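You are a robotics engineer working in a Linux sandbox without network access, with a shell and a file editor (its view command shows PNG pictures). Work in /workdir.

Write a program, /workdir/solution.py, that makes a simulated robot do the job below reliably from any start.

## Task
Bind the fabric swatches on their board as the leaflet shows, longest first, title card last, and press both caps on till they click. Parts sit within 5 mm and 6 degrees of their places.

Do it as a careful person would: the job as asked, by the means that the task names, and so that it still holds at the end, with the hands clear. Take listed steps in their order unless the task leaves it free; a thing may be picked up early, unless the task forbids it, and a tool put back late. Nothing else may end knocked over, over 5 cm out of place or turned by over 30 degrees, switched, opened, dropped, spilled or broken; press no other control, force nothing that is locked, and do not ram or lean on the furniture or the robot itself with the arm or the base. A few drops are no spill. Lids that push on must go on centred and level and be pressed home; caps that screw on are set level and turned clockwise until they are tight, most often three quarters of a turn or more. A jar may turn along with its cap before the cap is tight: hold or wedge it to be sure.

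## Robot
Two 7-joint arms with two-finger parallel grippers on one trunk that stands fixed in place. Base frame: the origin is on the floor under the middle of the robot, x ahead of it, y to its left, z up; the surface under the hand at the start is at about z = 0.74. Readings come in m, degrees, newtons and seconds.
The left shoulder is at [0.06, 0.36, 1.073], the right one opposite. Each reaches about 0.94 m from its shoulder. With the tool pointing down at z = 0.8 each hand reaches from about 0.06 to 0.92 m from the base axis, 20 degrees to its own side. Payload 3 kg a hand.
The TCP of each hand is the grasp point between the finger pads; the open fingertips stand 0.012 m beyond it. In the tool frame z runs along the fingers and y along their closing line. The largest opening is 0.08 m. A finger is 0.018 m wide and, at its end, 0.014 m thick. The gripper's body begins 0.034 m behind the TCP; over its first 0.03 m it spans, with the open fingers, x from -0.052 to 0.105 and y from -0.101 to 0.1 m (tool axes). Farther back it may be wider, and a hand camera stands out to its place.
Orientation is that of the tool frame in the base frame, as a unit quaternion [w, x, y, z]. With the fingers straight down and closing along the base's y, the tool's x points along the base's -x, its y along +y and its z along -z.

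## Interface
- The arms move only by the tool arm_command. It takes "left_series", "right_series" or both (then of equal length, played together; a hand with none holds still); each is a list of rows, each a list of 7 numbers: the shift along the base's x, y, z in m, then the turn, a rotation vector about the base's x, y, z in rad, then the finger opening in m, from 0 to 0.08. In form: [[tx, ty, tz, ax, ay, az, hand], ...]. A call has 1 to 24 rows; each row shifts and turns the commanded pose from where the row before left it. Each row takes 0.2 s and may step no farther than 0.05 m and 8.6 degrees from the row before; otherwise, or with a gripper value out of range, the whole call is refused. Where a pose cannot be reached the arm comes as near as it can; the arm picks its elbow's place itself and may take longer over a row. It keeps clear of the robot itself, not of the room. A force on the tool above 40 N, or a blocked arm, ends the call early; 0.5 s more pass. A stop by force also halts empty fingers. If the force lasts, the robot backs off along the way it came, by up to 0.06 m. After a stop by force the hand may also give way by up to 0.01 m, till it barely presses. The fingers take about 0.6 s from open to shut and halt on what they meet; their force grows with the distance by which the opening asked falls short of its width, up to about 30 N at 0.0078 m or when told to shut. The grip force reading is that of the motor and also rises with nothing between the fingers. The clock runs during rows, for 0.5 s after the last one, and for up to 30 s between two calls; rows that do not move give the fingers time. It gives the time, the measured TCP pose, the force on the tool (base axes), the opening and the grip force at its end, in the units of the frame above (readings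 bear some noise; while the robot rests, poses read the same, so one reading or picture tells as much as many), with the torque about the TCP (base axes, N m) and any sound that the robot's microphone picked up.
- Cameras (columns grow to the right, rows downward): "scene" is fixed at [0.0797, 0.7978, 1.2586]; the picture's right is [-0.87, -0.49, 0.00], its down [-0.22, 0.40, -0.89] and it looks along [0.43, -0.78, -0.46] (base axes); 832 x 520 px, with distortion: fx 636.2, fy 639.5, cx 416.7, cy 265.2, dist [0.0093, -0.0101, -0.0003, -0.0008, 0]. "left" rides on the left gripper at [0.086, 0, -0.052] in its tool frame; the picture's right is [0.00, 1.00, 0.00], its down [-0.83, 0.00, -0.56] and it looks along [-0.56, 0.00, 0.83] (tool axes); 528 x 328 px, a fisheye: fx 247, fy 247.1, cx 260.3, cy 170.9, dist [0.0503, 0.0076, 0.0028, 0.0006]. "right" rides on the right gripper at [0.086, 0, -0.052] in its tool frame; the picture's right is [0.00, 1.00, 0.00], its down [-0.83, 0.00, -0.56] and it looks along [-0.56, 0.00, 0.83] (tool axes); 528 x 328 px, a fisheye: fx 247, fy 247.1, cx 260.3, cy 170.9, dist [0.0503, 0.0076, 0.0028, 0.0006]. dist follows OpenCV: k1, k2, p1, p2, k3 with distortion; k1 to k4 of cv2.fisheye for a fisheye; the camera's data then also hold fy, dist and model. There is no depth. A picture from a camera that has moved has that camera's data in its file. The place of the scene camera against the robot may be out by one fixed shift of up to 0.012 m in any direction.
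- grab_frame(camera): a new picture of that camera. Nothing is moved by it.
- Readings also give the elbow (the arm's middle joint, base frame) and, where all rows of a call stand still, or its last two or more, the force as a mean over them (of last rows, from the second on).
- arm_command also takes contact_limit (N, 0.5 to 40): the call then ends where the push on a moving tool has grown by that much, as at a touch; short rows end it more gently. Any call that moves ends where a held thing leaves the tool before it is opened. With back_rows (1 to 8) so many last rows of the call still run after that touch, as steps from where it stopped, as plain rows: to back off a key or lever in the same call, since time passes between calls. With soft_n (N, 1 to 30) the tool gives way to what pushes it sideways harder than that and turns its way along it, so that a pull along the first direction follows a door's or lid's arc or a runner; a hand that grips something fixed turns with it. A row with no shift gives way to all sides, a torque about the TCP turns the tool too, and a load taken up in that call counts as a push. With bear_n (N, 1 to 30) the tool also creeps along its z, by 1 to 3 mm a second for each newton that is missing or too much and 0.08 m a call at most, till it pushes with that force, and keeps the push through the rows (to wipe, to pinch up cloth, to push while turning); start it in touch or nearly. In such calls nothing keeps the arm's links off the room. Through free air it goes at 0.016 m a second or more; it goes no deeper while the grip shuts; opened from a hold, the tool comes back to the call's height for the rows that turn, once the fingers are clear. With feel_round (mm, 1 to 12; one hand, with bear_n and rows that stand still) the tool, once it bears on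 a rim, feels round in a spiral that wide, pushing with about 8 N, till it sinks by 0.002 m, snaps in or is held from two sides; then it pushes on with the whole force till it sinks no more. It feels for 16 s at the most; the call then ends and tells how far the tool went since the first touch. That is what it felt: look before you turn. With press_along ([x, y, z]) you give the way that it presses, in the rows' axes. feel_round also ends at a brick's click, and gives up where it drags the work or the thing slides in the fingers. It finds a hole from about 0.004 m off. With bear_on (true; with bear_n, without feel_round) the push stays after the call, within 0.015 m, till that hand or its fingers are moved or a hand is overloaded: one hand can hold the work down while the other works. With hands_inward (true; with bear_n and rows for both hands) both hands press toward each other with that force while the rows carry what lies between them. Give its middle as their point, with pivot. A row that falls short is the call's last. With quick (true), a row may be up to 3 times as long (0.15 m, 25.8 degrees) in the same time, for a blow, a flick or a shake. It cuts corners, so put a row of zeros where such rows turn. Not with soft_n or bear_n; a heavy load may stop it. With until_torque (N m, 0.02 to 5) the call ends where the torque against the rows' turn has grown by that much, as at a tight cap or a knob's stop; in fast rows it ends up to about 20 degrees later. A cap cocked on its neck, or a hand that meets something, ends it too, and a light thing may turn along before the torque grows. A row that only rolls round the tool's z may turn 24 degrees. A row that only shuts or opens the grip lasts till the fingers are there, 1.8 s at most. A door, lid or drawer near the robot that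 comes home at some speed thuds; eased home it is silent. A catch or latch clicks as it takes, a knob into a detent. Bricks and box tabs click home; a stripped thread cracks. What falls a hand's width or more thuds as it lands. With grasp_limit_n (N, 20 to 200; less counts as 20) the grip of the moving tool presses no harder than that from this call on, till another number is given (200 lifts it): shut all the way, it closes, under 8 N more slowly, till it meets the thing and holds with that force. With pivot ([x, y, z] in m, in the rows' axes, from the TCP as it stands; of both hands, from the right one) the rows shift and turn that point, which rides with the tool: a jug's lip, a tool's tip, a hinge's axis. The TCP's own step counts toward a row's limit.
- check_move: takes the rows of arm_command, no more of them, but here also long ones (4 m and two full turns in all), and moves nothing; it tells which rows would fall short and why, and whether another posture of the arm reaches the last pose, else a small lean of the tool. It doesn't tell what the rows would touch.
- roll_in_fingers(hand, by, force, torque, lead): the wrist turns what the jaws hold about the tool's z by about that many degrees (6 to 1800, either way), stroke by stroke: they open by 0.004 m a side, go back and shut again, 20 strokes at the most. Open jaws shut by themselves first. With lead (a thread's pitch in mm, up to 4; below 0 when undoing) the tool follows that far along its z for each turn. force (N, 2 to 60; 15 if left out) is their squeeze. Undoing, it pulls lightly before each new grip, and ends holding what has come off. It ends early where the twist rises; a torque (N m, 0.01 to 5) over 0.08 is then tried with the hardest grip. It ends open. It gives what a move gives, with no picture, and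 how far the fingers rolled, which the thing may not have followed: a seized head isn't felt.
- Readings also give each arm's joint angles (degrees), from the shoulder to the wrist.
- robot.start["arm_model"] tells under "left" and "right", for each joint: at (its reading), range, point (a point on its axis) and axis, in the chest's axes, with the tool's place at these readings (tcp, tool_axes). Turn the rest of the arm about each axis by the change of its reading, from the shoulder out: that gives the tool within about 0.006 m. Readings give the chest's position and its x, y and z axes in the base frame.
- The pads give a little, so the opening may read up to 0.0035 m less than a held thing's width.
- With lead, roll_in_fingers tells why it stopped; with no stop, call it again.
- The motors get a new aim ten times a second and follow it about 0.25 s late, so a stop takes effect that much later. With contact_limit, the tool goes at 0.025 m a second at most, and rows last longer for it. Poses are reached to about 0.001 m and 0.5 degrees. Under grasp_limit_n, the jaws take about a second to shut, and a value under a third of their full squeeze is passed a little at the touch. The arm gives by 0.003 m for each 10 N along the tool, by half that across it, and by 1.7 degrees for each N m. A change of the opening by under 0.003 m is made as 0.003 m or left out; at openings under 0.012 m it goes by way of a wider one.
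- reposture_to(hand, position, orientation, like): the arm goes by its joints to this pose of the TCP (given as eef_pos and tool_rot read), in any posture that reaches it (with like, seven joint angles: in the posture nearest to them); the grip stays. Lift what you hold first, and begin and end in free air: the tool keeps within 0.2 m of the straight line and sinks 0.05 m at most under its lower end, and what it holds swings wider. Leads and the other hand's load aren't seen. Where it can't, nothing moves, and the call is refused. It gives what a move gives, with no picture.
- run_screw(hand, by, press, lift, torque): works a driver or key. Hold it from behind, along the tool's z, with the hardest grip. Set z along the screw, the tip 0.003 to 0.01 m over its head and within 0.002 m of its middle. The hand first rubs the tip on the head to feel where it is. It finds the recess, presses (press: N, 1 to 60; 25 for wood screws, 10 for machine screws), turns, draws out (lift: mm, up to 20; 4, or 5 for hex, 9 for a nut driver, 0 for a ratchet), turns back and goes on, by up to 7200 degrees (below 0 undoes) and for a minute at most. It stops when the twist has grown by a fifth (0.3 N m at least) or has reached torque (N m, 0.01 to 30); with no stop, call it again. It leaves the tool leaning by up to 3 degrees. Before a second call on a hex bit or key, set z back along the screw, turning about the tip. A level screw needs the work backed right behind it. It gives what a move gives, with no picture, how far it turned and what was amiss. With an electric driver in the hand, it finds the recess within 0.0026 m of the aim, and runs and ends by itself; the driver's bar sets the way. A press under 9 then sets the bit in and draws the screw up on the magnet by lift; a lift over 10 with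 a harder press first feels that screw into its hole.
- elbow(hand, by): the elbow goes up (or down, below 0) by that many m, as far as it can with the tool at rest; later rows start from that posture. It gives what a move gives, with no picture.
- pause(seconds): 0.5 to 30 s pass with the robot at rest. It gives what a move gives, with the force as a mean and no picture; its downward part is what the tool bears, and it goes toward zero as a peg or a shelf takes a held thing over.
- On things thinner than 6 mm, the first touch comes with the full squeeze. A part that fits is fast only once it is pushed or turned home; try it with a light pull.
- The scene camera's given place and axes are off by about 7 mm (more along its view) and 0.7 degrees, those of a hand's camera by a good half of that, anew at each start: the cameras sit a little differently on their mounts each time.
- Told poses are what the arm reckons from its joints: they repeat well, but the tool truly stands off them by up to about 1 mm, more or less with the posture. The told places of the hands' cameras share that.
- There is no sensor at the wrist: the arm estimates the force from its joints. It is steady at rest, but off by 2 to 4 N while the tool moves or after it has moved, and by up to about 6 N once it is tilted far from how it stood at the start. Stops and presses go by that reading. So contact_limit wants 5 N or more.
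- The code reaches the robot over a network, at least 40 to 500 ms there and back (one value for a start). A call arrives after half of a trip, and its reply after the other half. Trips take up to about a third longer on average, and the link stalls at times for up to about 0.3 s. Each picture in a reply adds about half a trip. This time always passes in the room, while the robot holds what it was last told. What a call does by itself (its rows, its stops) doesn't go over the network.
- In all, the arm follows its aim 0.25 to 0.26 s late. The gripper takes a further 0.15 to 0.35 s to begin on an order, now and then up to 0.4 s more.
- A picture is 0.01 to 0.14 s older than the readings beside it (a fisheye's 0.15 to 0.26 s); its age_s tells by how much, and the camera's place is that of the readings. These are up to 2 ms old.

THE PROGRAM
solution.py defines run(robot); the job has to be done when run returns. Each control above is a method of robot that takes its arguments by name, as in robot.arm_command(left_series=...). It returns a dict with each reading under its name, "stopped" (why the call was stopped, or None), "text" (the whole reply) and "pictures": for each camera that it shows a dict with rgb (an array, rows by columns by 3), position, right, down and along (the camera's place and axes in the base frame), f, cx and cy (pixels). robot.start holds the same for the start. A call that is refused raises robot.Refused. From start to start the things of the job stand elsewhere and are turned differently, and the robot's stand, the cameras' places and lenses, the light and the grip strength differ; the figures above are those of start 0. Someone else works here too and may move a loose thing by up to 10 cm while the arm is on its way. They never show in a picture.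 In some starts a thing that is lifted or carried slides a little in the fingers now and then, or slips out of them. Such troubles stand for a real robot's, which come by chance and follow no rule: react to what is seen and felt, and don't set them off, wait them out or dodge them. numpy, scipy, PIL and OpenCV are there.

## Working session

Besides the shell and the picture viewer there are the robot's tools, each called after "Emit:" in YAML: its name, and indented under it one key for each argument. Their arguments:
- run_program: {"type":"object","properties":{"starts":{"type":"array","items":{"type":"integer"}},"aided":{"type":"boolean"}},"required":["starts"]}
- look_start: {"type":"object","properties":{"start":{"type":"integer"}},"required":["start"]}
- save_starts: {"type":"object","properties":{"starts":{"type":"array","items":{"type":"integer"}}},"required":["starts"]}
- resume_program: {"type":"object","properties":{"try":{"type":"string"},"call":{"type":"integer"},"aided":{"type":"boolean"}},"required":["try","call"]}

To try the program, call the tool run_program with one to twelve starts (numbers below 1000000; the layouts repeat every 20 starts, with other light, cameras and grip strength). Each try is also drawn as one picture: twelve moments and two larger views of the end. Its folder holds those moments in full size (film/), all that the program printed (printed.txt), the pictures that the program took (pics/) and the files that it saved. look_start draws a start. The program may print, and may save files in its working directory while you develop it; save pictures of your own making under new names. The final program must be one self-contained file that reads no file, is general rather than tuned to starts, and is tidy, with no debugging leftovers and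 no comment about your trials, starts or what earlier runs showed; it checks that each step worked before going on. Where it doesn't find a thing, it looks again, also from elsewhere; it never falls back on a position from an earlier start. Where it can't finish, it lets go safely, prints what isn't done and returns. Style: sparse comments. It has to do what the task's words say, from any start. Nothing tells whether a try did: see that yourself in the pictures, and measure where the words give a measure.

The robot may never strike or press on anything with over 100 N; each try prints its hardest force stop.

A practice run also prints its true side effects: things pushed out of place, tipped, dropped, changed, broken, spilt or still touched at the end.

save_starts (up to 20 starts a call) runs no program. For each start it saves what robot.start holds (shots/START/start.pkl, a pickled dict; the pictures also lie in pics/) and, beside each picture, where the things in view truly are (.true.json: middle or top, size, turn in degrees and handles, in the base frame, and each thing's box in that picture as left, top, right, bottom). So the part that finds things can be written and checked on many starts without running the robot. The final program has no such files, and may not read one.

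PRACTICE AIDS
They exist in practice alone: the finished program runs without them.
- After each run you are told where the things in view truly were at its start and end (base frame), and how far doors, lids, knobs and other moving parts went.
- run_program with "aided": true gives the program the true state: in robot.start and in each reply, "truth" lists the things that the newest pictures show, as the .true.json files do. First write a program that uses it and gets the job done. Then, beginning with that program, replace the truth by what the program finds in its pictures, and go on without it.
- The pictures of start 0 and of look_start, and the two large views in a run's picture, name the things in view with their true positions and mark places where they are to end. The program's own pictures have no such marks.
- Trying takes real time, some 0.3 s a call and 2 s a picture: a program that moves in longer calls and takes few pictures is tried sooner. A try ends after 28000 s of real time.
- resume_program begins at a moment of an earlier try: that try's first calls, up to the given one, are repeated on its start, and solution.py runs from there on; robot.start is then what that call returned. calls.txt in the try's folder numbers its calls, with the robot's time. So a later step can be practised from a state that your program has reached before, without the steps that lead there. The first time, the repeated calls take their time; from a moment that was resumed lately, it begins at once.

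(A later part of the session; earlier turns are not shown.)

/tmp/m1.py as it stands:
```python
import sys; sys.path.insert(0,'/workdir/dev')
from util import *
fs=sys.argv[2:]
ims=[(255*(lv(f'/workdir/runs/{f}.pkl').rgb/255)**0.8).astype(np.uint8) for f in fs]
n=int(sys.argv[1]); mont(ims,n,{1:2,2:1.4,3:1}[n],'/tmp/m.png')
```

```bash
cd /workdir; python dev/rep.py 023 | cut -c1-260; grep -v '^  ' runs/023_start7/log.txt | grep -v REGARD | cut -c1-230 | sed -n '18,110p'
```

```text
023_start0 Done: all cards are bound and both caps are on. inj=10 homeF=10 seekC=8 pickF=4 str=6 touch7=1 seekB=1 put=7 held=1 setF=4 shove=1 touch9=13 capF=13 capmiss=7
     END cards ok caps [(0.8, 0), (0.8, 0)] board moved 30
023_start7 Not done: card 4 could not be put on the posts; 3 of 8 cards and 0 of 2 caps are on. inj=4 homeF=28 seekC=26 shove=22 pickF=1 40N=4
     END [(3, [31.0, -75.0, -27.0], 8.0, 0), (4, [-40.0, 362.0, -21.0], -10.0, 0), (5, [-53.0, -142.0, -28.0], 7.0, 16), (6, [-87.0, 190.0, -31.0], -11.0, 0), (7, [-20.0, -333.0, -36.0], 13.0, 0)] caps [(0.748, 0), (0.748, 0)] board moved 34
023_start9 Done: all cards are bound and both caps are on. inj=9 homeF=13 seekC=9 shove=1 held=2 put=7 setF=2 touch9=2 capF=9 str=1
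     END cards ok caps [(0.8, 0), (0.8, 0)] board moved 1
023_start16 Not done: a part lies out of reach; 3 of 8 cards and 0 of 2 caps are on. inj=4 homeF=28 seekC=10 shove=6 touch9=2
     END [(3, [100.0, -63.0, -27.0], 1.0, 0), (4, [-172.0, 354.0, -21.0], 18.0, 0), (5, [-167.0, -113.0, -26.0], 4.0, 0), (6, [-134.0, 188.0, -31.0], 18.0, 0), (7, [-154.0, -292.0, -36.0], 8.0, 0)] caps [(0.748, 0), (0.748, 0)] board moved 5
THREAD_CARD 
NOTE_CARD_HOME False
SEEK_CARD at [692.7, 261.9, 761.0] yaw -11 pitch 0 roll 0 sup 0.98 | err [-0.6, -1.7, 0.5] true tilt 0
PLAN_CARD 1 left pos [-15.0, 0.0, 3.4] lean 4.0 roll 0.0 yaw -0.0 op 0.072 at [692.7, 261.9, 761.0] yaw -11 pitch 0 roll 0 sup 0.98 | err [-0.6, -1.7, 0.5] true tilt 0
PICK_CARD True
THREAD_CARD 
NOTE_CARD_HOME True
PLAN_CARD 2 left pos [-35.0, -0.0, 2.0] lean 12.0 roll 0.0 yaw -0.0 op 0.072 at [656.8, 166.2, 756.0] yaw -13 pitch 0 roll 0 sup 0.00 | err [-0.6, -1.7, 0.5] true tilt 0
INJECTED DROP
PICK_CARD True
THREAD_CARD 
NOTE_CARD_HOME False
SEEK_CARD at [656.6, 163.7, 756.0] yaw -14 pitch 0 roll 0 sup 1.00 | err [-0.7, -1.7, 0.5] true tilt 0
PLAN_CARD 2 left pos [-35.0, 0.0, 2.0] lean 12.0 roll 0.0 yaw 0.0 op 0.072 at [656.6, 163.7, 756.0] yaw -14 pitch 0 roll 0 sup 1.00 | err [-0.7, -1.7, 0.5] true tilt 0
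PICK_CARD True
THREAD_CARD 
NOTE_CARD_HOME True
PLAN_CARD 3 right pos [-29.0, 0.0, 2.0] lean 20.0 roll 0.0 yaw -0.0 op 0.072 at [732.6, -337.8, 756.0] yaw 10 pitch 0 roll 0 sup 0.00 | err [-1.2, -0.2, 0.5] true tilt 0
PICK_CARD True
INJECTED DROP
THREAD_CARD 
NOTE_CARD_HOME False
SEEK_CARD at [681.9, -48.1, 755.5] yaw 3 pitch 1 roll -15 sup 1.00 | err [-0.4, 0.5, -0.1] true tilt 16
PLAN_CARD 3 None at [681.9, -48.1, 755.5] yaw 3 pitch 1 roll -15 sup 1.00 | err [-0.4, 0.5, -0.1] true tilt 16
SHOVE [ 0.6798 -0.0108  0.7555]
NOTE_CARD_HOME False
SEEK_CARD at [679.9, -24.5, 750.3] yaw 7 pitch -0 roll -12 sup 1.00 | err [-1.1, -0.2, 0.1] true tilt 12
PLAN_CARD 3 None at [679.9, -24.5, 750.3] yaw 7 pitch -0 roll -12 sup 1.00 | err [-1.1, -0.2, 0.1] true tilt 12
SHOVE [ 0.7778 -0.0123  0.7503]
NOTE_CARD_HOME False
SEEK_CARD at [756.5, -1.4, 745.0] yaw 6 pitch 0 roll 0 sup 0.99 | err [-0.7, 0.2, -2.5] true tilt 6
PLAN_CARD 3 right pos [-15.0, -0.0, 9.7] lean -12.0 roll 0.0 yaw 0.0 op 0.072 at [756.5, -1.4, 745.0] yaw 6 pitch 0 roll 0 sup 0.99 | err [-0.7, 0.2, -2.5] true tilt 6
PICK_CARD False
PLAN_CARD 3 None at [756.6, -0.9, 748.1] yaw 6 pitch -0 roll -6 sup 0.96 | err [-0.6, 1.0, 0.7] true tilt 6
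SHOVE [0.7876 0.0028 0.7481]
NOTE_CARD_HOME False
SEEK_CARD at [756.6, -1.5, 745.0] yaw 6 pitch 0 roll 0 sup 1.00 | err [-0.6, 0.4, -2.5] true tilt 6
PLAN_CARD 3 None at [756.6, -1.5, 745.0] yaw 6 pitch 0 roll 0 sup 1.00 | err [-0.6, 0.4, -2.5] true tilt 6
SHOVE [ 0.7307 -0.0047  0.745 ]
NOTE_CARD_HOME False
SEEK_CARD at [730.4, -4.1, 745.0] yaw 6 pitch 0 roll 0 sup 1.00 | err [-0.8, -0.1, -2.5] true tilt 6
PLAN_CARD 3 None at [730.4, -4.1, 745.0] yaw 6 pitch 0 roll 0 sup 1.00 | err [-0.8, -0.1, -2.5] true tilt 6
SHOVE [ 0.761 -0.001  0.745]
NOTE_CARD_HOME False
SEEK_CARD at [744.5, -3.0, 745.0] yaw 4 pitch 0 roll 0 sup 1.00 | err [-0.9, -0.4, 0.5] true tilt 0
PLAN_CARD 3 None at [744.5, -3.0, 745.0] yaw 4 pitch 0 roll 0 sup 1.00 | err [-0.9, -0.4, 0.5] true tilt 0
SHOVE [ 0.7178 -0.0045  0.745 ]
NOTE_CARD_HOME False
SEEK_CARD at [721.1, -3.7, 745.0] yaw 4 pitch 0 roll 0 sup 1.00 | err [-0.3, -0.1, 0.5] true tilt 0
PLAN_CARD 3 None at [721.1, -3.7, 745.0] yaw 4 pitch 0 roll 0 sup 1.00 | err [-0.3, -0.1, 0.5] true tilt 0
SHOVE [ 0.7452 -0.0013  0.745 ]
NOTE_CARD_HOME False
SEEK_CARD at [737.9, -2.7, 745.0] yaw 5 pitch 0 roll 0 sup 1.00 | err [-0.5, 0.5, 0.5] true tilt 0
PLAN_CARD 3 None at [737.9, -2.7, 745.0] yaw 5 pitch 0 roll 0 sup 1.00 | err [-0.5, 0.5, 0.5] true tilt 0
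SHOVE [ 0.7588 -0.001   0.745 ]
NOTE_CARD_HOME False
SEEK_CARD at [755.2, -1.4, 745.0] yaw 5 pitch 0 roll 0 sup 1.00 | err [-1.1, 0.6, 0.5] true tilt 0
PLAN_CARD 3 None at [755.2, -1.4, 745.0] yaw 5 pitch 0 roll 0 sup 1.00 | err [-1.1, 0.6, 0.5] true tilt 0
SHOVE [ 0.7291 -0.0031  0.745 ]
NOTE_CARD_HOME False
SEEK_CARD at [732.5, -2.0, 745.0] yaw 5 pitch 0 roll 0 sup 1.00 | err [-0.8, 0.5, 0.5] true tilt 0
PLAN_CARD 3 None at [732.5, -2.0, 745.0] yaw 5 pitch 0 roll 0 sup 1.00 | err [-0.8, 0.5, 0.5] true tilt 0
SHOVE [0.7623 0.0012 0.745 ]
NOTE_CARD_HOME False
SEEK_CARD at [745.7, 0.5, 745.0] yaw 5 pitch 0 roll 0 sup 1.00 | err [-0.6, 0.0, 0.5] true tilt 0
PLAN_CARD 3 None at [745.7, 0.5, 745.0] yaw 5 pitch 0 roll 0 sup 1.00 | err [-0.6, 0.0, 0.5] true tilt 0
SHOVE [ 0.718  -0.0026  0.745 ]
NOTE_CARD_HOME False
SEEK_CARD at [721.2, -2.7, 745.0] yaw 5 pitch 0 roll 0 sup 1.00 | err [-1.1, -0.1, 0.5] true tilt 0
PLAN_CARD 3 None at [721.2, -2.7, 745.0] yaw 5 pitch 0 roll 0 sup 1.00 | err [-1.1, -0.1, 0.5] true tilt 0
SHOVE [ 7.289e-01 -4.000e-04  7.450e-01]
NOTE_CARD_HOME False
SEEK_CARD at [726.7, -1.1, 745.0] yaw 5 pitch 0 roll 0 sup 1.00 | err [-0.7, -0.4, 0.5] true tilt 0
PLAN_CARD 3 None at [726.7, -1.1, 745.0] yaw 5 pitch 0 roll 0 sup 1.00 | err [-0.7, -0.4, 0.5] true tilt 0
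SHOVE [0.7574 0.002  0.745 ]
NOTE_CARD_HOME False
SEEK_CARD at [750.7, 0.5, 745.0] yaw 5 pitch 0 roll 0 sup 1.00 | err [-0.6, 0.5, 0.5] true tilt 0
PLAN_CARD 3 None at [750.7, 0.5, 745.0] yaw 5 pitch 0 roll 0 sup 1.00 | err [-0.6, 0.5, 0.5] true tilt 0
SHOVE [ 0.7222 -0.0011  0.745 ]
NOTE_CARD_HOME False
SEEK_CARD at [730.2, 0.8, 745.0] yaw 5 pitch 0 roll 0 sup 1.00 | err [-1.1, 0.4, 0.5] true tilt 0
PLAN_CARD 3 None at [730.2, 0.8, 745.0] yaw 5 pitch 0 roll 0 sup 1.00 | err [-1.1, 0.4, 0.5] true tilt 0
SHOVE [0.7611 0.0041 0.745 ]
NOTE_CARD_HOME False
SEEK_CARD at [747.5, -0.4, 745.0] yaw 5 pitch 0 roll 0 sup 1.00 | err [-0.8, 0.6, 0.5] true tilt 0
PLAN_CARD 3 None at [747.5, -0.4, 745.0] yaw 5 pitch 0 roll 0 sup 1.00 | err [-0.8, 0.6, 0.5] true tilt 0
SHOVE [ 0.719  -0.0028  0.745 ]
NOTE_CARD_HOME False
SEEK_CARD at [725.8, -1.2, 745.0] yaw 5 pitch 0 roll 0 sup 1.00 | err [-0.5, 0.5, 0.5] true tilt 0
PLAN_CARD 3 None at [725.8, -1.2, 745.0] yaw 5 pitch 0 roll 0 sup 1.00 | err [-0.5, 0.5, 0.5] true tilt 0
SHOVE [0.7558 0.001  0.745 ]
NOTE_CARD_HOME False
SEEK_CARD at [744.3, -0.0, 745.0] yaw 5 pitch 0 roll 0 sup 1.00 | err [0.0, 0.7, 0.5] true tilt 0
```

```bash
cd /workdir; grep -v '^  ' runs/023_start16/log.txt | grep -v REGARD | cut -c1-230 | tail -32
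```

```text
SHOVE [ 0.7766 -0.05    0.751 ]
NOTE_CARD_HOME False
SEEK_CARD at [769.1, -50.6, 750.7] yaw 0 pitch -1 roll 13 sup 0.98 | err [0.6, 0.6, 0.4] true tilt 14
PLAN_CARD 3 None at [769.1, -50.6, 750.7] yaw 0 pitch -1 roll 13 sup 0.98 | err [0.6, 0.6, 0.4] true tilt 14
SHOVE [ 0.807  -0.0501  0.7507]
NOTE_CARD_HOME False
SEEK_CARD at [799.7, -51.5, 750.0] yaw 1 pitch -2 roll 12 sup 1.00 | err [0.2, 0.5, 0.1] true tilt 13
PLAN_CARD 3 None at [799.7, -51.5, 750.0] yaw 1 pitch -2 roll 12 sup 1.00 | err [0.2, 0.5, 0.1] true tilt 13
SHOVE [ 0.8369 -0.0509  0.75  ]
NOTE_CARD_HOME False
SEEK_CARD at [830.2, -52.5, 749.8] yaw 1 pitch -1 roll 10 sup 1.00 | err [0.7, 1.1, -0.5] true tilt 13
PLAN_CARD 3 None at [830.2, -52.5, 749.8] yaw 1 pitch -1 roll 10 sup 1.00 | err [0.7, 1.1, -0.5] true tilt 13
SHOVE [ 0.8681 -0.052   0.7498]
NOTE_CARD_HOME False
SEEK_CARD at [860.4, -53.7, 745.0] yaw 1 pitch 0 roll 0 sup 1.00 | err [-0.1, 0.7, 0.5] true tilt 0
PLAN_CARD 3 None at [860.4, -53.7, 745.0] yaw 1 pitch 0 roll 0 sup 1.00 | err [-0.1, 0.7, 0.5] true tilt 0
SHOVE [ 0.8731 -0.0529  0.745 ]
NOTE_CARD_HOME False
SEEK_CARD at [870.3, -53.6, 745.0] yaw 1 pitch 0 roll 0 sup 1.00 | err [0.8, 0.5, 0.5] true tilt 0
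PLAN_CARD 3 None at [870.3, -53.6, 745.0] yaw 1 pitch 0 roll 0 sup 1.00 | err [0.8, 0.5, 0.5] true tilt 0
SHOVE [ 0.9019 -0.0526  0.745 ]
NOTE_CARD_HOME False
NOTE_CARD_HOME False
NOTE_CARD_HOME False
NOTE_CARD_HOME False
NOTE_CARD_HOME False
NOTE_CARD_HOME False
NOTE_CARD_HOME False
NOTE_CARD_HOME False
NOTE_CARD_HOME False
SEEK_CARD at [888.5, -51.0, 745.0] yaw 2 pitch 0 roll 0 sup 0.96 | err [0.0, 0.4, 0.5] true tilt 0
PLAN_CARD 3 None at [888.5, -51.0, 745.0] yaw 2 pitch 0 roll 0 sup 0.96 | err [0.0, 0.4, 0.5] true tilt 0
```

```bash
cd /workdir; grep -n -E "look|SHOVE|PLAN" runs/023_start7/log.txt | sed -n '45,75p' | cut -c1-100; grep -n -E "look|SHOVE|PLAN" runs/023_start16/log.txt | tail -42 | cut -c1-100
```

```text
152:  look v040.pkl
164:  look v041.pkl
167:  look v042.pkl
173:  look v043.pkl
176:PLAN_CARD 2 left pos [-35.0, -0.0, 2.0] lean 12.0 roll 0.0 yaw -0.0 op 0.072 at [656.8, 166.2, 7
178:  look v044.pkl
180:  look v045.pkl
186:  look v046.pkl
190:  look v047.pkl
195:  look v048.pkl
197:PLAN_CARD 2 left pos [-35.0, 0.0, 2.0] lean 12.0 roll 0.0 yaw 0.0 op 0.072 at [656.6, 163.7, 756
199:  look v049.pkl
201:  look v050.pkl
206:  look v051.pkl
209:  look v052.pkl
221:  look v053.pkl
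224:  look v054.pkl
230:  look v055.pkl
233:PLAN_CARD 3 right pos [-29.0, 0.0, 2.0] lean 20.0 roll 0.0 yaw -0.0 op 0.072 at [732.6, -337.8, 
236:  look v056.pkl
238:  look v057.pkl
243:  look v058.pkl
247:  look v059.pkl
251:  look v060.pkl
256:  look v061.pkl
258:PLAN_CARD 3 None at [681.9, -48.1, 755.5] yaw 3 pitch 1 roll -15 sup 1.00 | err [-0.4, 0.5, -0.1
265:SHOVE [ 0.6798 -0.0108  0.7555]
267:  look v062.pkl
272:  look v063.pkl
274:PLAN_CARD 3 None at [679.9, -24.5, 750.3] yaw 7 pitch -0 roll -12 sup 1.00 | err [-1.1, -0.2, 0.
282:SHOVE [ 0.7778 -0.0123  0.7503]
260:  look v062.pkl
264:  look v063.pkl
268:  look v064.pkl
273:  look v065.pkl
278:  look v066.pkl
283:  look v067.pkl
288:  look v068.pkl
294:  look v069.pkl
299:  look v070.pkl
301:PLAN_CARD 3 None at [738.5, -49.4, 751.0] yaw -0 pitch -1 roll 13 sup 1.00 | err [0.0, 0.6, -0.6
308:SHOVE [ 0.7766 -0.05    0.751 ]
310:  look v071.pkl
315:  look v072.pkl
317:PLAN_CARD 3 None at [769.1, -50.6, 750.7] yaw 0 pitch -1 roll 13 sup 0.98 | err [0.6, 0.6, 0.4] 
324:SHOVE [ 0.807  -0.0501  0.7507]
326:  look v073.pkl
331:  look v074.pkl
333:PLAN_CARD 3 None at [799.7, -51.5, 750.0] yaw 1 pitch -2 roll 12 sup 1.00 | err [0.2, 0.5, 0.1] 
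341:SHOVE [ 0.8369 -0.0509  0.75  ]
344:  look v075.pkl
349:  look v076.pkl
351:PLAN_CARD 3 None at [830.2, -52.5, 749.8] yaw 1 pitch -1 roll 10 sup 1.00 | err [0.7, 1.1, -0.5]
358:SHOVE [ 0.8681 -0.052   0.7498]
360:  look v077.pkl
365:  look v078.pkl
367:PLAN_CARD 3 None at [860.4, -53.7, 745.0] yaw 1 pitch 0 roll 0 sup 1.00 | err [-0.1, 0.7, 0.5] t
374:SHOVE [ 0.8731 -0.0529  0.745 ]
376:  look v079.pkl
381:  look v080.pkl
383:PLAN_CARD 3 None at [870.3, -53.6, 745.0] yaw 1 pitch 0 roll 0 sup 1.00 | err [0.8, 0.5, 0.5] tr
390:SHOVE [ 0.9019 -0.0526  0.745 ]
392:  look v081.pkl
397:  look v082.pkl
403:  look v083.pkl
408:  look v084.pkl
414:  look v085.pkl
419:  look v086.pkl
424:  look v087.pkl
430:  look v088.pkl
436:  look v089.pkl
441:  look v090.pkl
443:PLAN_CARD 3 None at [888.5, -51.0, 745.0] yaw 2 pitch 0 roll 0 sup 0.96 | err [0.0, 0.4, 0.5] tr
```

```bash
cd /workdir; python /tmp/m1.py 3 023_start7/v060 023_start7/v062 023_start7/v072 023_start16/v069 023_start16/v073 023_start16/v077 2>&1 | tail -3; sed -n '255,345p' runs/023_start7/log.txt | cut -c1-220; cat /tmp/off.py
```

```text
  play r 5  -> [0.6112, -0.0667, 0.8353] hd 17 ln 12 F [-0.8, -0.7, 0.7] op 0.0684 t 259.8   
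  look v061.pkl
SEEK_CARD at [681.9, -48.1, 755.5] yaw 3 pitch 1 roll -15 sup 1.00 | err [-0.4, 0.5, -0.1] true tilt 16
PLAN_CARD 3 None at [681.9, -48.1, 755.5] yaw 3 pitch 1 roll -15 sup 1.00 | err [-0.4, 0.5, -0.1] true tilt 16
  play r 19  -> [0.6355, -0.0954, 0.8402] hd -86 ln -0 F [-1.0, 0.5, -0.6] op 0.0 t 269.4   
  play r 3 {'contact_limit': 9} -> [0.6356, -0.0949, 0.7832] hd -86 ln -0 F [-1.3, 0.2, 0.2] op 0.0 t 272.5   
  play r 7 {'contact_limit': 9} -> [0.6363, -0.095, 0.7696] hd -87 ln -0 F [0.9, -1.1, -0.2] op 0.0 t 274.8   
  play r 7 {'contact_limit': 9} -> [0.6337, -0.0575, 0.7693] hd -87 ln -0 F [-2.5, -0.6, -1.0] op 0.0 t 277.1   
  play r 4  -> [0.6337, -0.057, 0.8404] hd -87 ln -0 F [-1.5, -0.4, -0.2] op 0.0 t 278.6   
  play r 4  -> [0.6337, -0.0569, 0.8403] hd -87 ln -0 F [-1.5, -0.4, -0.2] op 0.0699 t 280.8   
SHOVE [ 0.6798 -0.0108  0.7555]
  play r 20  -> [0.6208, -0.0313, 0.8904] hd 19 ln 20 F [-0.9, -0.6, 0.4] op 0.0699 t 285.5   
  look v062.pkl
  board ([691.1, 65.2, 802.0], -3.4, 31.4, 0.8)
NOTE_CARD_HOME False
  board ([691.1, 65.1, 802.0], -3.5, 31.5, 0.8)
  play r 5  -> [0.6104, -0.0466, 0.8347] hd 19 ln 20 F [-0.9, -0.8, -0.6] op 0.0699 t 287.9   
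  look v063.pkl
SEEK_CARD at [679.9, -24.5, 750.3] yaw 7 pitch -0 roll -12 sup 1.00 | err [-1.1, -0.2, 0.1] true tilt 12
PLAN_CARD 3 None at [679.9, -24.5, 750.3] yaw 7 pitch -0 roll -12 sup 1.00 | err [-1.1, -0.2, 0.1] true tilt 12
  play r 17  -> [0.58, -0.4404, 0.9198] hd -35 ln 5 F [-1.0, 1.5, -0.9] op 0.0699 t 297.4   
  play l 23  -> [0.5541, -0.041, 0.8384] hd 188 ln 0 F [0.2, 1.1, -1.5] op 0.0 t 302.7   
  play l 3 {'contact_limit': 9} -> [0.554, -0.0404, 0.773] hd 187 ln 0 F [-0.3, 0.0, -1.5] op 0.0 t 306.2   
  play l 7 {'contact_limit': 9} -> [0.5544, -0.0404, 0.7588] hd 187 ln 0 F [-0.5, -0.8, -1.4] op 0.0 t 308.5   
  play l 16 {'contact_limit': 9} -> [0.6518, -0.0286, 0.758] hd 188 ln 0 F [0.1, 1.0, -1.6] op 0.0 t 313.3   
  play l 4  -> [0.6516, -0.0282, 0.8404] hd 188 ln 0 F [-1.2, -0.3, -0.2] op 0.0 t 314.8   
  play l 4  -> [0.6516, -0.0283, 0.8403] hd 188 ln 0 F [-1.2, -0.3, -0.1] op 0.0705 t 316.8   
SHOVE [ 0.7778 -0.0123  0.7503]
  play l 27  -> [0.5787, 0.4402, 0.9203] hd 35 ln 5 F [-0.4, -0.3, -1.4] op 0.0705 t 323.6   
  play r 13  -> [0.6617, -0.0304, 0.8899] hd 18 ln 20 F [-3.3, -0.9, -1.1] op 0.0699 t 327.0   
  look v064.pkl
  board ([691.3, 65.2, 802.0], -4.2, 31.2, 0.8)
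NOTE_CARD_HOME False
  board ([691.2, 65.2, 802.0], -4.2, 31.2, 0.8)
  play r 5  -> [0.6874, -0.0213, 0.8346] hd 17 ln 20 F [-1.4, -0.9, -0.6] op 0.0699 t 329.5   
  look v065.pkl
SEEK_CARD at [756.5, -1.4, 745.0] yaw 6 pitch 0 roll 0 sup 0.99 | err [-0.7, 0.2, -2.5] true tilt 6
PLAN_CARD 3 right pos [-15.0, -0.0, 9.7] lean -12.0 roll 0.0 yaw 0.0 op 0.072 at [756.5, -1.4, 745.0] yaw 6 pitch 0 roll 0 sup 0.99 | err [-0.7, 0.2, -2.5] true tilt 6
  play r 33  -> [0.7402, -0.0026, 0.8307] hd -174 ln -12 F [-0.6, -0.7, 0.0] op 0.0729 t 340.2   
  look v066.pkl
  play r 3 {'contact_limit': 9} -> [0.7425, -0.0013, 0.7875] hd -174 ln -12 F [-1.9, -1.1, -0.2] op 0.0729 t 343.8   
  look v067.pkl
PICK_CARD False
PLAN_CARD 3 None at [756.6, -0.9, 748.1] yaw 6 pitch -0 roll -6 sup 0.96 | err [-0.6, 1.0, 0.7] true tilt 6
  play r 6  -> [0.7082, -0.0051, 0.8402] hd -174 ln -12 F [-1.7, -0.1, -0.6] op 0.0309 t 351.6   
  play r 3 {'contact_limit': 9} -> [0.7085, -0.006, 0.7778] hd -174 ln -12 F [-1.7, -0.3, -0.4] op 0.0 t 354.9   
  play r 13 {'contact_limit': 6} -> [0.7087, -0.0058, 0.7694] hd -174 ln -12 F [-0.3, -1.4, -0.7] op 0.0 t 357.0 STOP the force on the tool changed by as much as w  
  play r 7 {'bear_n': 6} -> [0.7393, -0.0021, 0.7691] hd -174 ln -12 F [-3.2, -0.9, 3.7] op 0.0 t 359.1   
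  play r 4  -> [0.7392, -0.0026, 0.8368] hd -174 ln -12 F [0.0, -0.6, -0.8] op 0.0 t 360.5   
  play r 4  -> [0.7394, -0.0028, 0.8372] hd -175 ln -12 F [0.1, -0.6, -0.8] op 0.0705 t 362.6   
SHOVE [0.7876 0.0028 0.7481]
  play r 27  -> [0.581, -0.4403, 0.9195] hd -35 ln 5 F [-0.7, 0.5, 0.3] op 0.0705 t 369.3   
  play l 15  -> [0.6628, 0.0223, 0.8891] hd -18 ln 20 F [0.2, -0.3, -2.1] op 0.0705 t 373.1   
  look v068.pkl
  board ([722.0, 68.4, 802.0], -3.5, 32.1, 0.8)
NOTE_CARD_HOME False
  board ([722.0, 68.3, 802.0], -3.5, 32.2, 0.8)
  play l 17  -> [0.5805, 0.4403, 0.9208] hd 35 ln 5 F [-0.9, 0.1, -2.5] op 0.0705 t 378.1   
  play r 17  -> [0.6874, -0.0231, 0.8348] hd 17 ln 20 F [-0.4, -0.6, -0.3] op 0.0705 t 382.1   
  look v069.pkl
SEEK_CARD at [756.6, -1.5, 745.0] yaw 6 pitch 0 roll 0 sup 1.00 | err [-0.6, 0.4, -2.5] true tilt 6
PLAN_CARD 3 None at [756.6, -1.5, 745.0] yaw 6 pitch 0 roll 0 sup 1.00 | err [-0.6, 0.4, -2.5] true tilt 6
  play r 19  -> [0.5793, -0.4407, 0.9201] hd -35 ln 5 F [-0.9, 0.1, -1.2] op 0.0705 t 391.9   
  play l 23  -> [0.7078, -0.0069, 0.8388] hd 186 ln -12 F [-1.1, -0.4, -1.9] op 0.0 t 397.1   
  play l 3 {'contact_limit': 9} -> [0.708, -0.0065, 0.7736] hd 186 ln -12 F [1.1, 0.8, -1.0] op 0.0 t 400.6   
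  play l 13 {'contact_limit': 6} -> [0.7087, -0.0067, 0.7631] hd 186 ln -12 F [0.1, 0.1, 0.0] op 0.0 t 403.0 STOP the force on the tool changed by as much as w  
  play l 7 {'bear_n': 6} -> [0.6825, -0.0099, 0.7628] hd 186 ln -12 F [3.2, -0.5, 8.7] op 0.0 t 405.1   
  play l 4  -> [0.6792, -0.0092, 0.8333] hd 186 ln -12 F [0.9, -1.7, -1.3] op 0.0 t 406.7   
  play l 4  -> [0.6793, -0.0092, 0.8333] hd 186 ln -12 F [0.9, -1.7, -1.3] op 0.0705 t 408.7   
SHOVE [ 0.7307 -0.0047  0.745 ]
  play l 27  -> [0.5809, 0.44, 0.92] hd 35 ln 5 F [-0.3, -0.3, -1.9] op 0.0705 t 415.5   
  play r 15  -> [0.6618, -0.0244, 0.8904] hd 18 ln 20 F [-2.0, -1.7, -0.6] op 0.0705 t 419.1   
  look v070.pkl
  board ([722.5, 68.9, 802.0], -3.6, 30.9, 0.8)
NOTE_CARD_HOME False
  board ([722.5, 68.9, 802.0], -3.7, 30.9, 0.8)
  play r 5  -> [0.6606, -0.0257, 0.8348] hd 18 ln 20 F [-2.3, 0.0, 0.8] op 0.0705 t 421.6   
  look v071.pkl
SEEK_CARD at [730.4, -4.1, 745.0] yaw 6 pitch 0 roll 0 sup 1.00 | err [-0.8, -0.1, -2.5] true tilt 6
PLAN_CARD 3 None at [730.4, -4.1, 745.0] yaw 6 pitch 0 roll 0 sup 1.00 | err [-0.8, -0.1, -2.5] true tilt 6
  play r 5  -> [0.6819, -0.0094, 0.8407] hd 6 ln 24 F [-1.4, -1.8, -0.6] op 0.0306 t 429.8   
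  play r 3 {'contact_limit': 9} -> [0.6829, -0.0089, 0.7731] hd 6 ln 24 F [-1.2, -0.4, 0.6] op 0.0 t 433.3   
  play r 13 {'contact_limit': 6} -> [0.6823, -0.0079, 0.7637] hd 6 ln 24 F [-1.0, -1.5, 1.8] op 0.0 t 435.7 STOP the force on the tool changed by as much as w  
  play r 7 {'bear_n': 6} -> [0.7128, -0.006, 0.7627] hd 6 ln 24 F [-2.8, -0.4, -0.9] op 0.0 t 437.8   
  play r 4  -> [0.7125, -0.006, 0.8401] hd 6 ln 24 F [-1.2, -0.8, -0.4] op 0.0 t 439.2   
  play r 4  -> [0.7125, -0.006, 0.84] hd 6 ln 24 F [-1.2, -0.9, -0.4] op 0.0699 t 441.3   
SHOVE [ 0.761 -0.001  0.745]
  play r 6  -> [0.6632, -0.0202, 0.8897] hd 19 ln 20 F [-1.0, -1.0, -0.8] op 0.0699 t 443.2   
  look v072.pkl
  board ([722.0, 69.2, 802.0], -3.4, 31.5, 0.8)
NOTE_CARD_HOME False
import sys; sys.path.insert(0,"/workdir/dev")
from util import *
class R:
    def __init__(s,n): s.start=pickle.load(open(f'/workdir/shots/{n}/start.pkl','rb'))
def build(n):
    job=Job(R(n)); sc=job.scene; T=truth(n)
    cs=sorted(tcards(T),key=lambda c:-c[0])
    if len(cs)<8: return None
    b=[t for t in T if t['name']=='swatch board'][0]; y=b['yaw']+90; f=turn(y)
    mid=np.array(b['centre'])+f[:,0]*(BOARD_L/2-BOARD_END)
    sc.board=Board(mid+f[:,1]*0.016,mid-f[:,1]*0.016,MM)
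    sc.lay_out([Card(at_height(p,ON_REST),turn(y),LENGTHS[i],i==7) for i,(L,p,y) in enumerate(cs)],[None]*8)
    sc.caps=[Cap(np.array(t['centre']),turn(0)) for t in T if 'cap' in t['name']]
    sc.leaflet=max([sc.leaflet]+[c.place[0]+CAP_R+12*MM for c in sc.caps])
    for h in job.hands: h.leaflet=sc.leaflet
    return job
if __name__=='__main__':
  for n in range(20):
    job=build(n)
    if not job: print(n,'incomplete'); continue
    sc=job.scene; out=[]; t0=time.time()
    for sc.bound in range(8):
        p=job.plan_card()
        if not p: out.append('NONE'); continue
        h,held,o=p; q=-held.place@held.axes*1000
        c=job.threading(h,held,sc.obstacles())[0]
        out.append('%s%d/%d/%d/%d%s'%(h.name[0],-q[0],round(np.degrees(np.arcsin(held.axes[2,0]))),round(q[2]),o*1000,'' if c<99 else '*'))
    sc.bound=8; t1=time.time()
    for sc.capped in range(2):
        cap=min(sc.caps,key=lambda c:apart(c.place,sc.board.place)); p=job.plan_cap(cap); sc.caps.remove(cap)
        out.append('NONE' if not p else '%s%d/%d/%d%s'%(p[0].name[0].upper(),p[0].winding(p[2]),round(lean_of(p[2])),p[3]*1000,'' if job.capping(p[0],lean_of(p[2]))[0]<99 else '*'))
    print(n,' '.join(out),'%.1f %.1f'%(t1-t0,time.time()-t1))
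```

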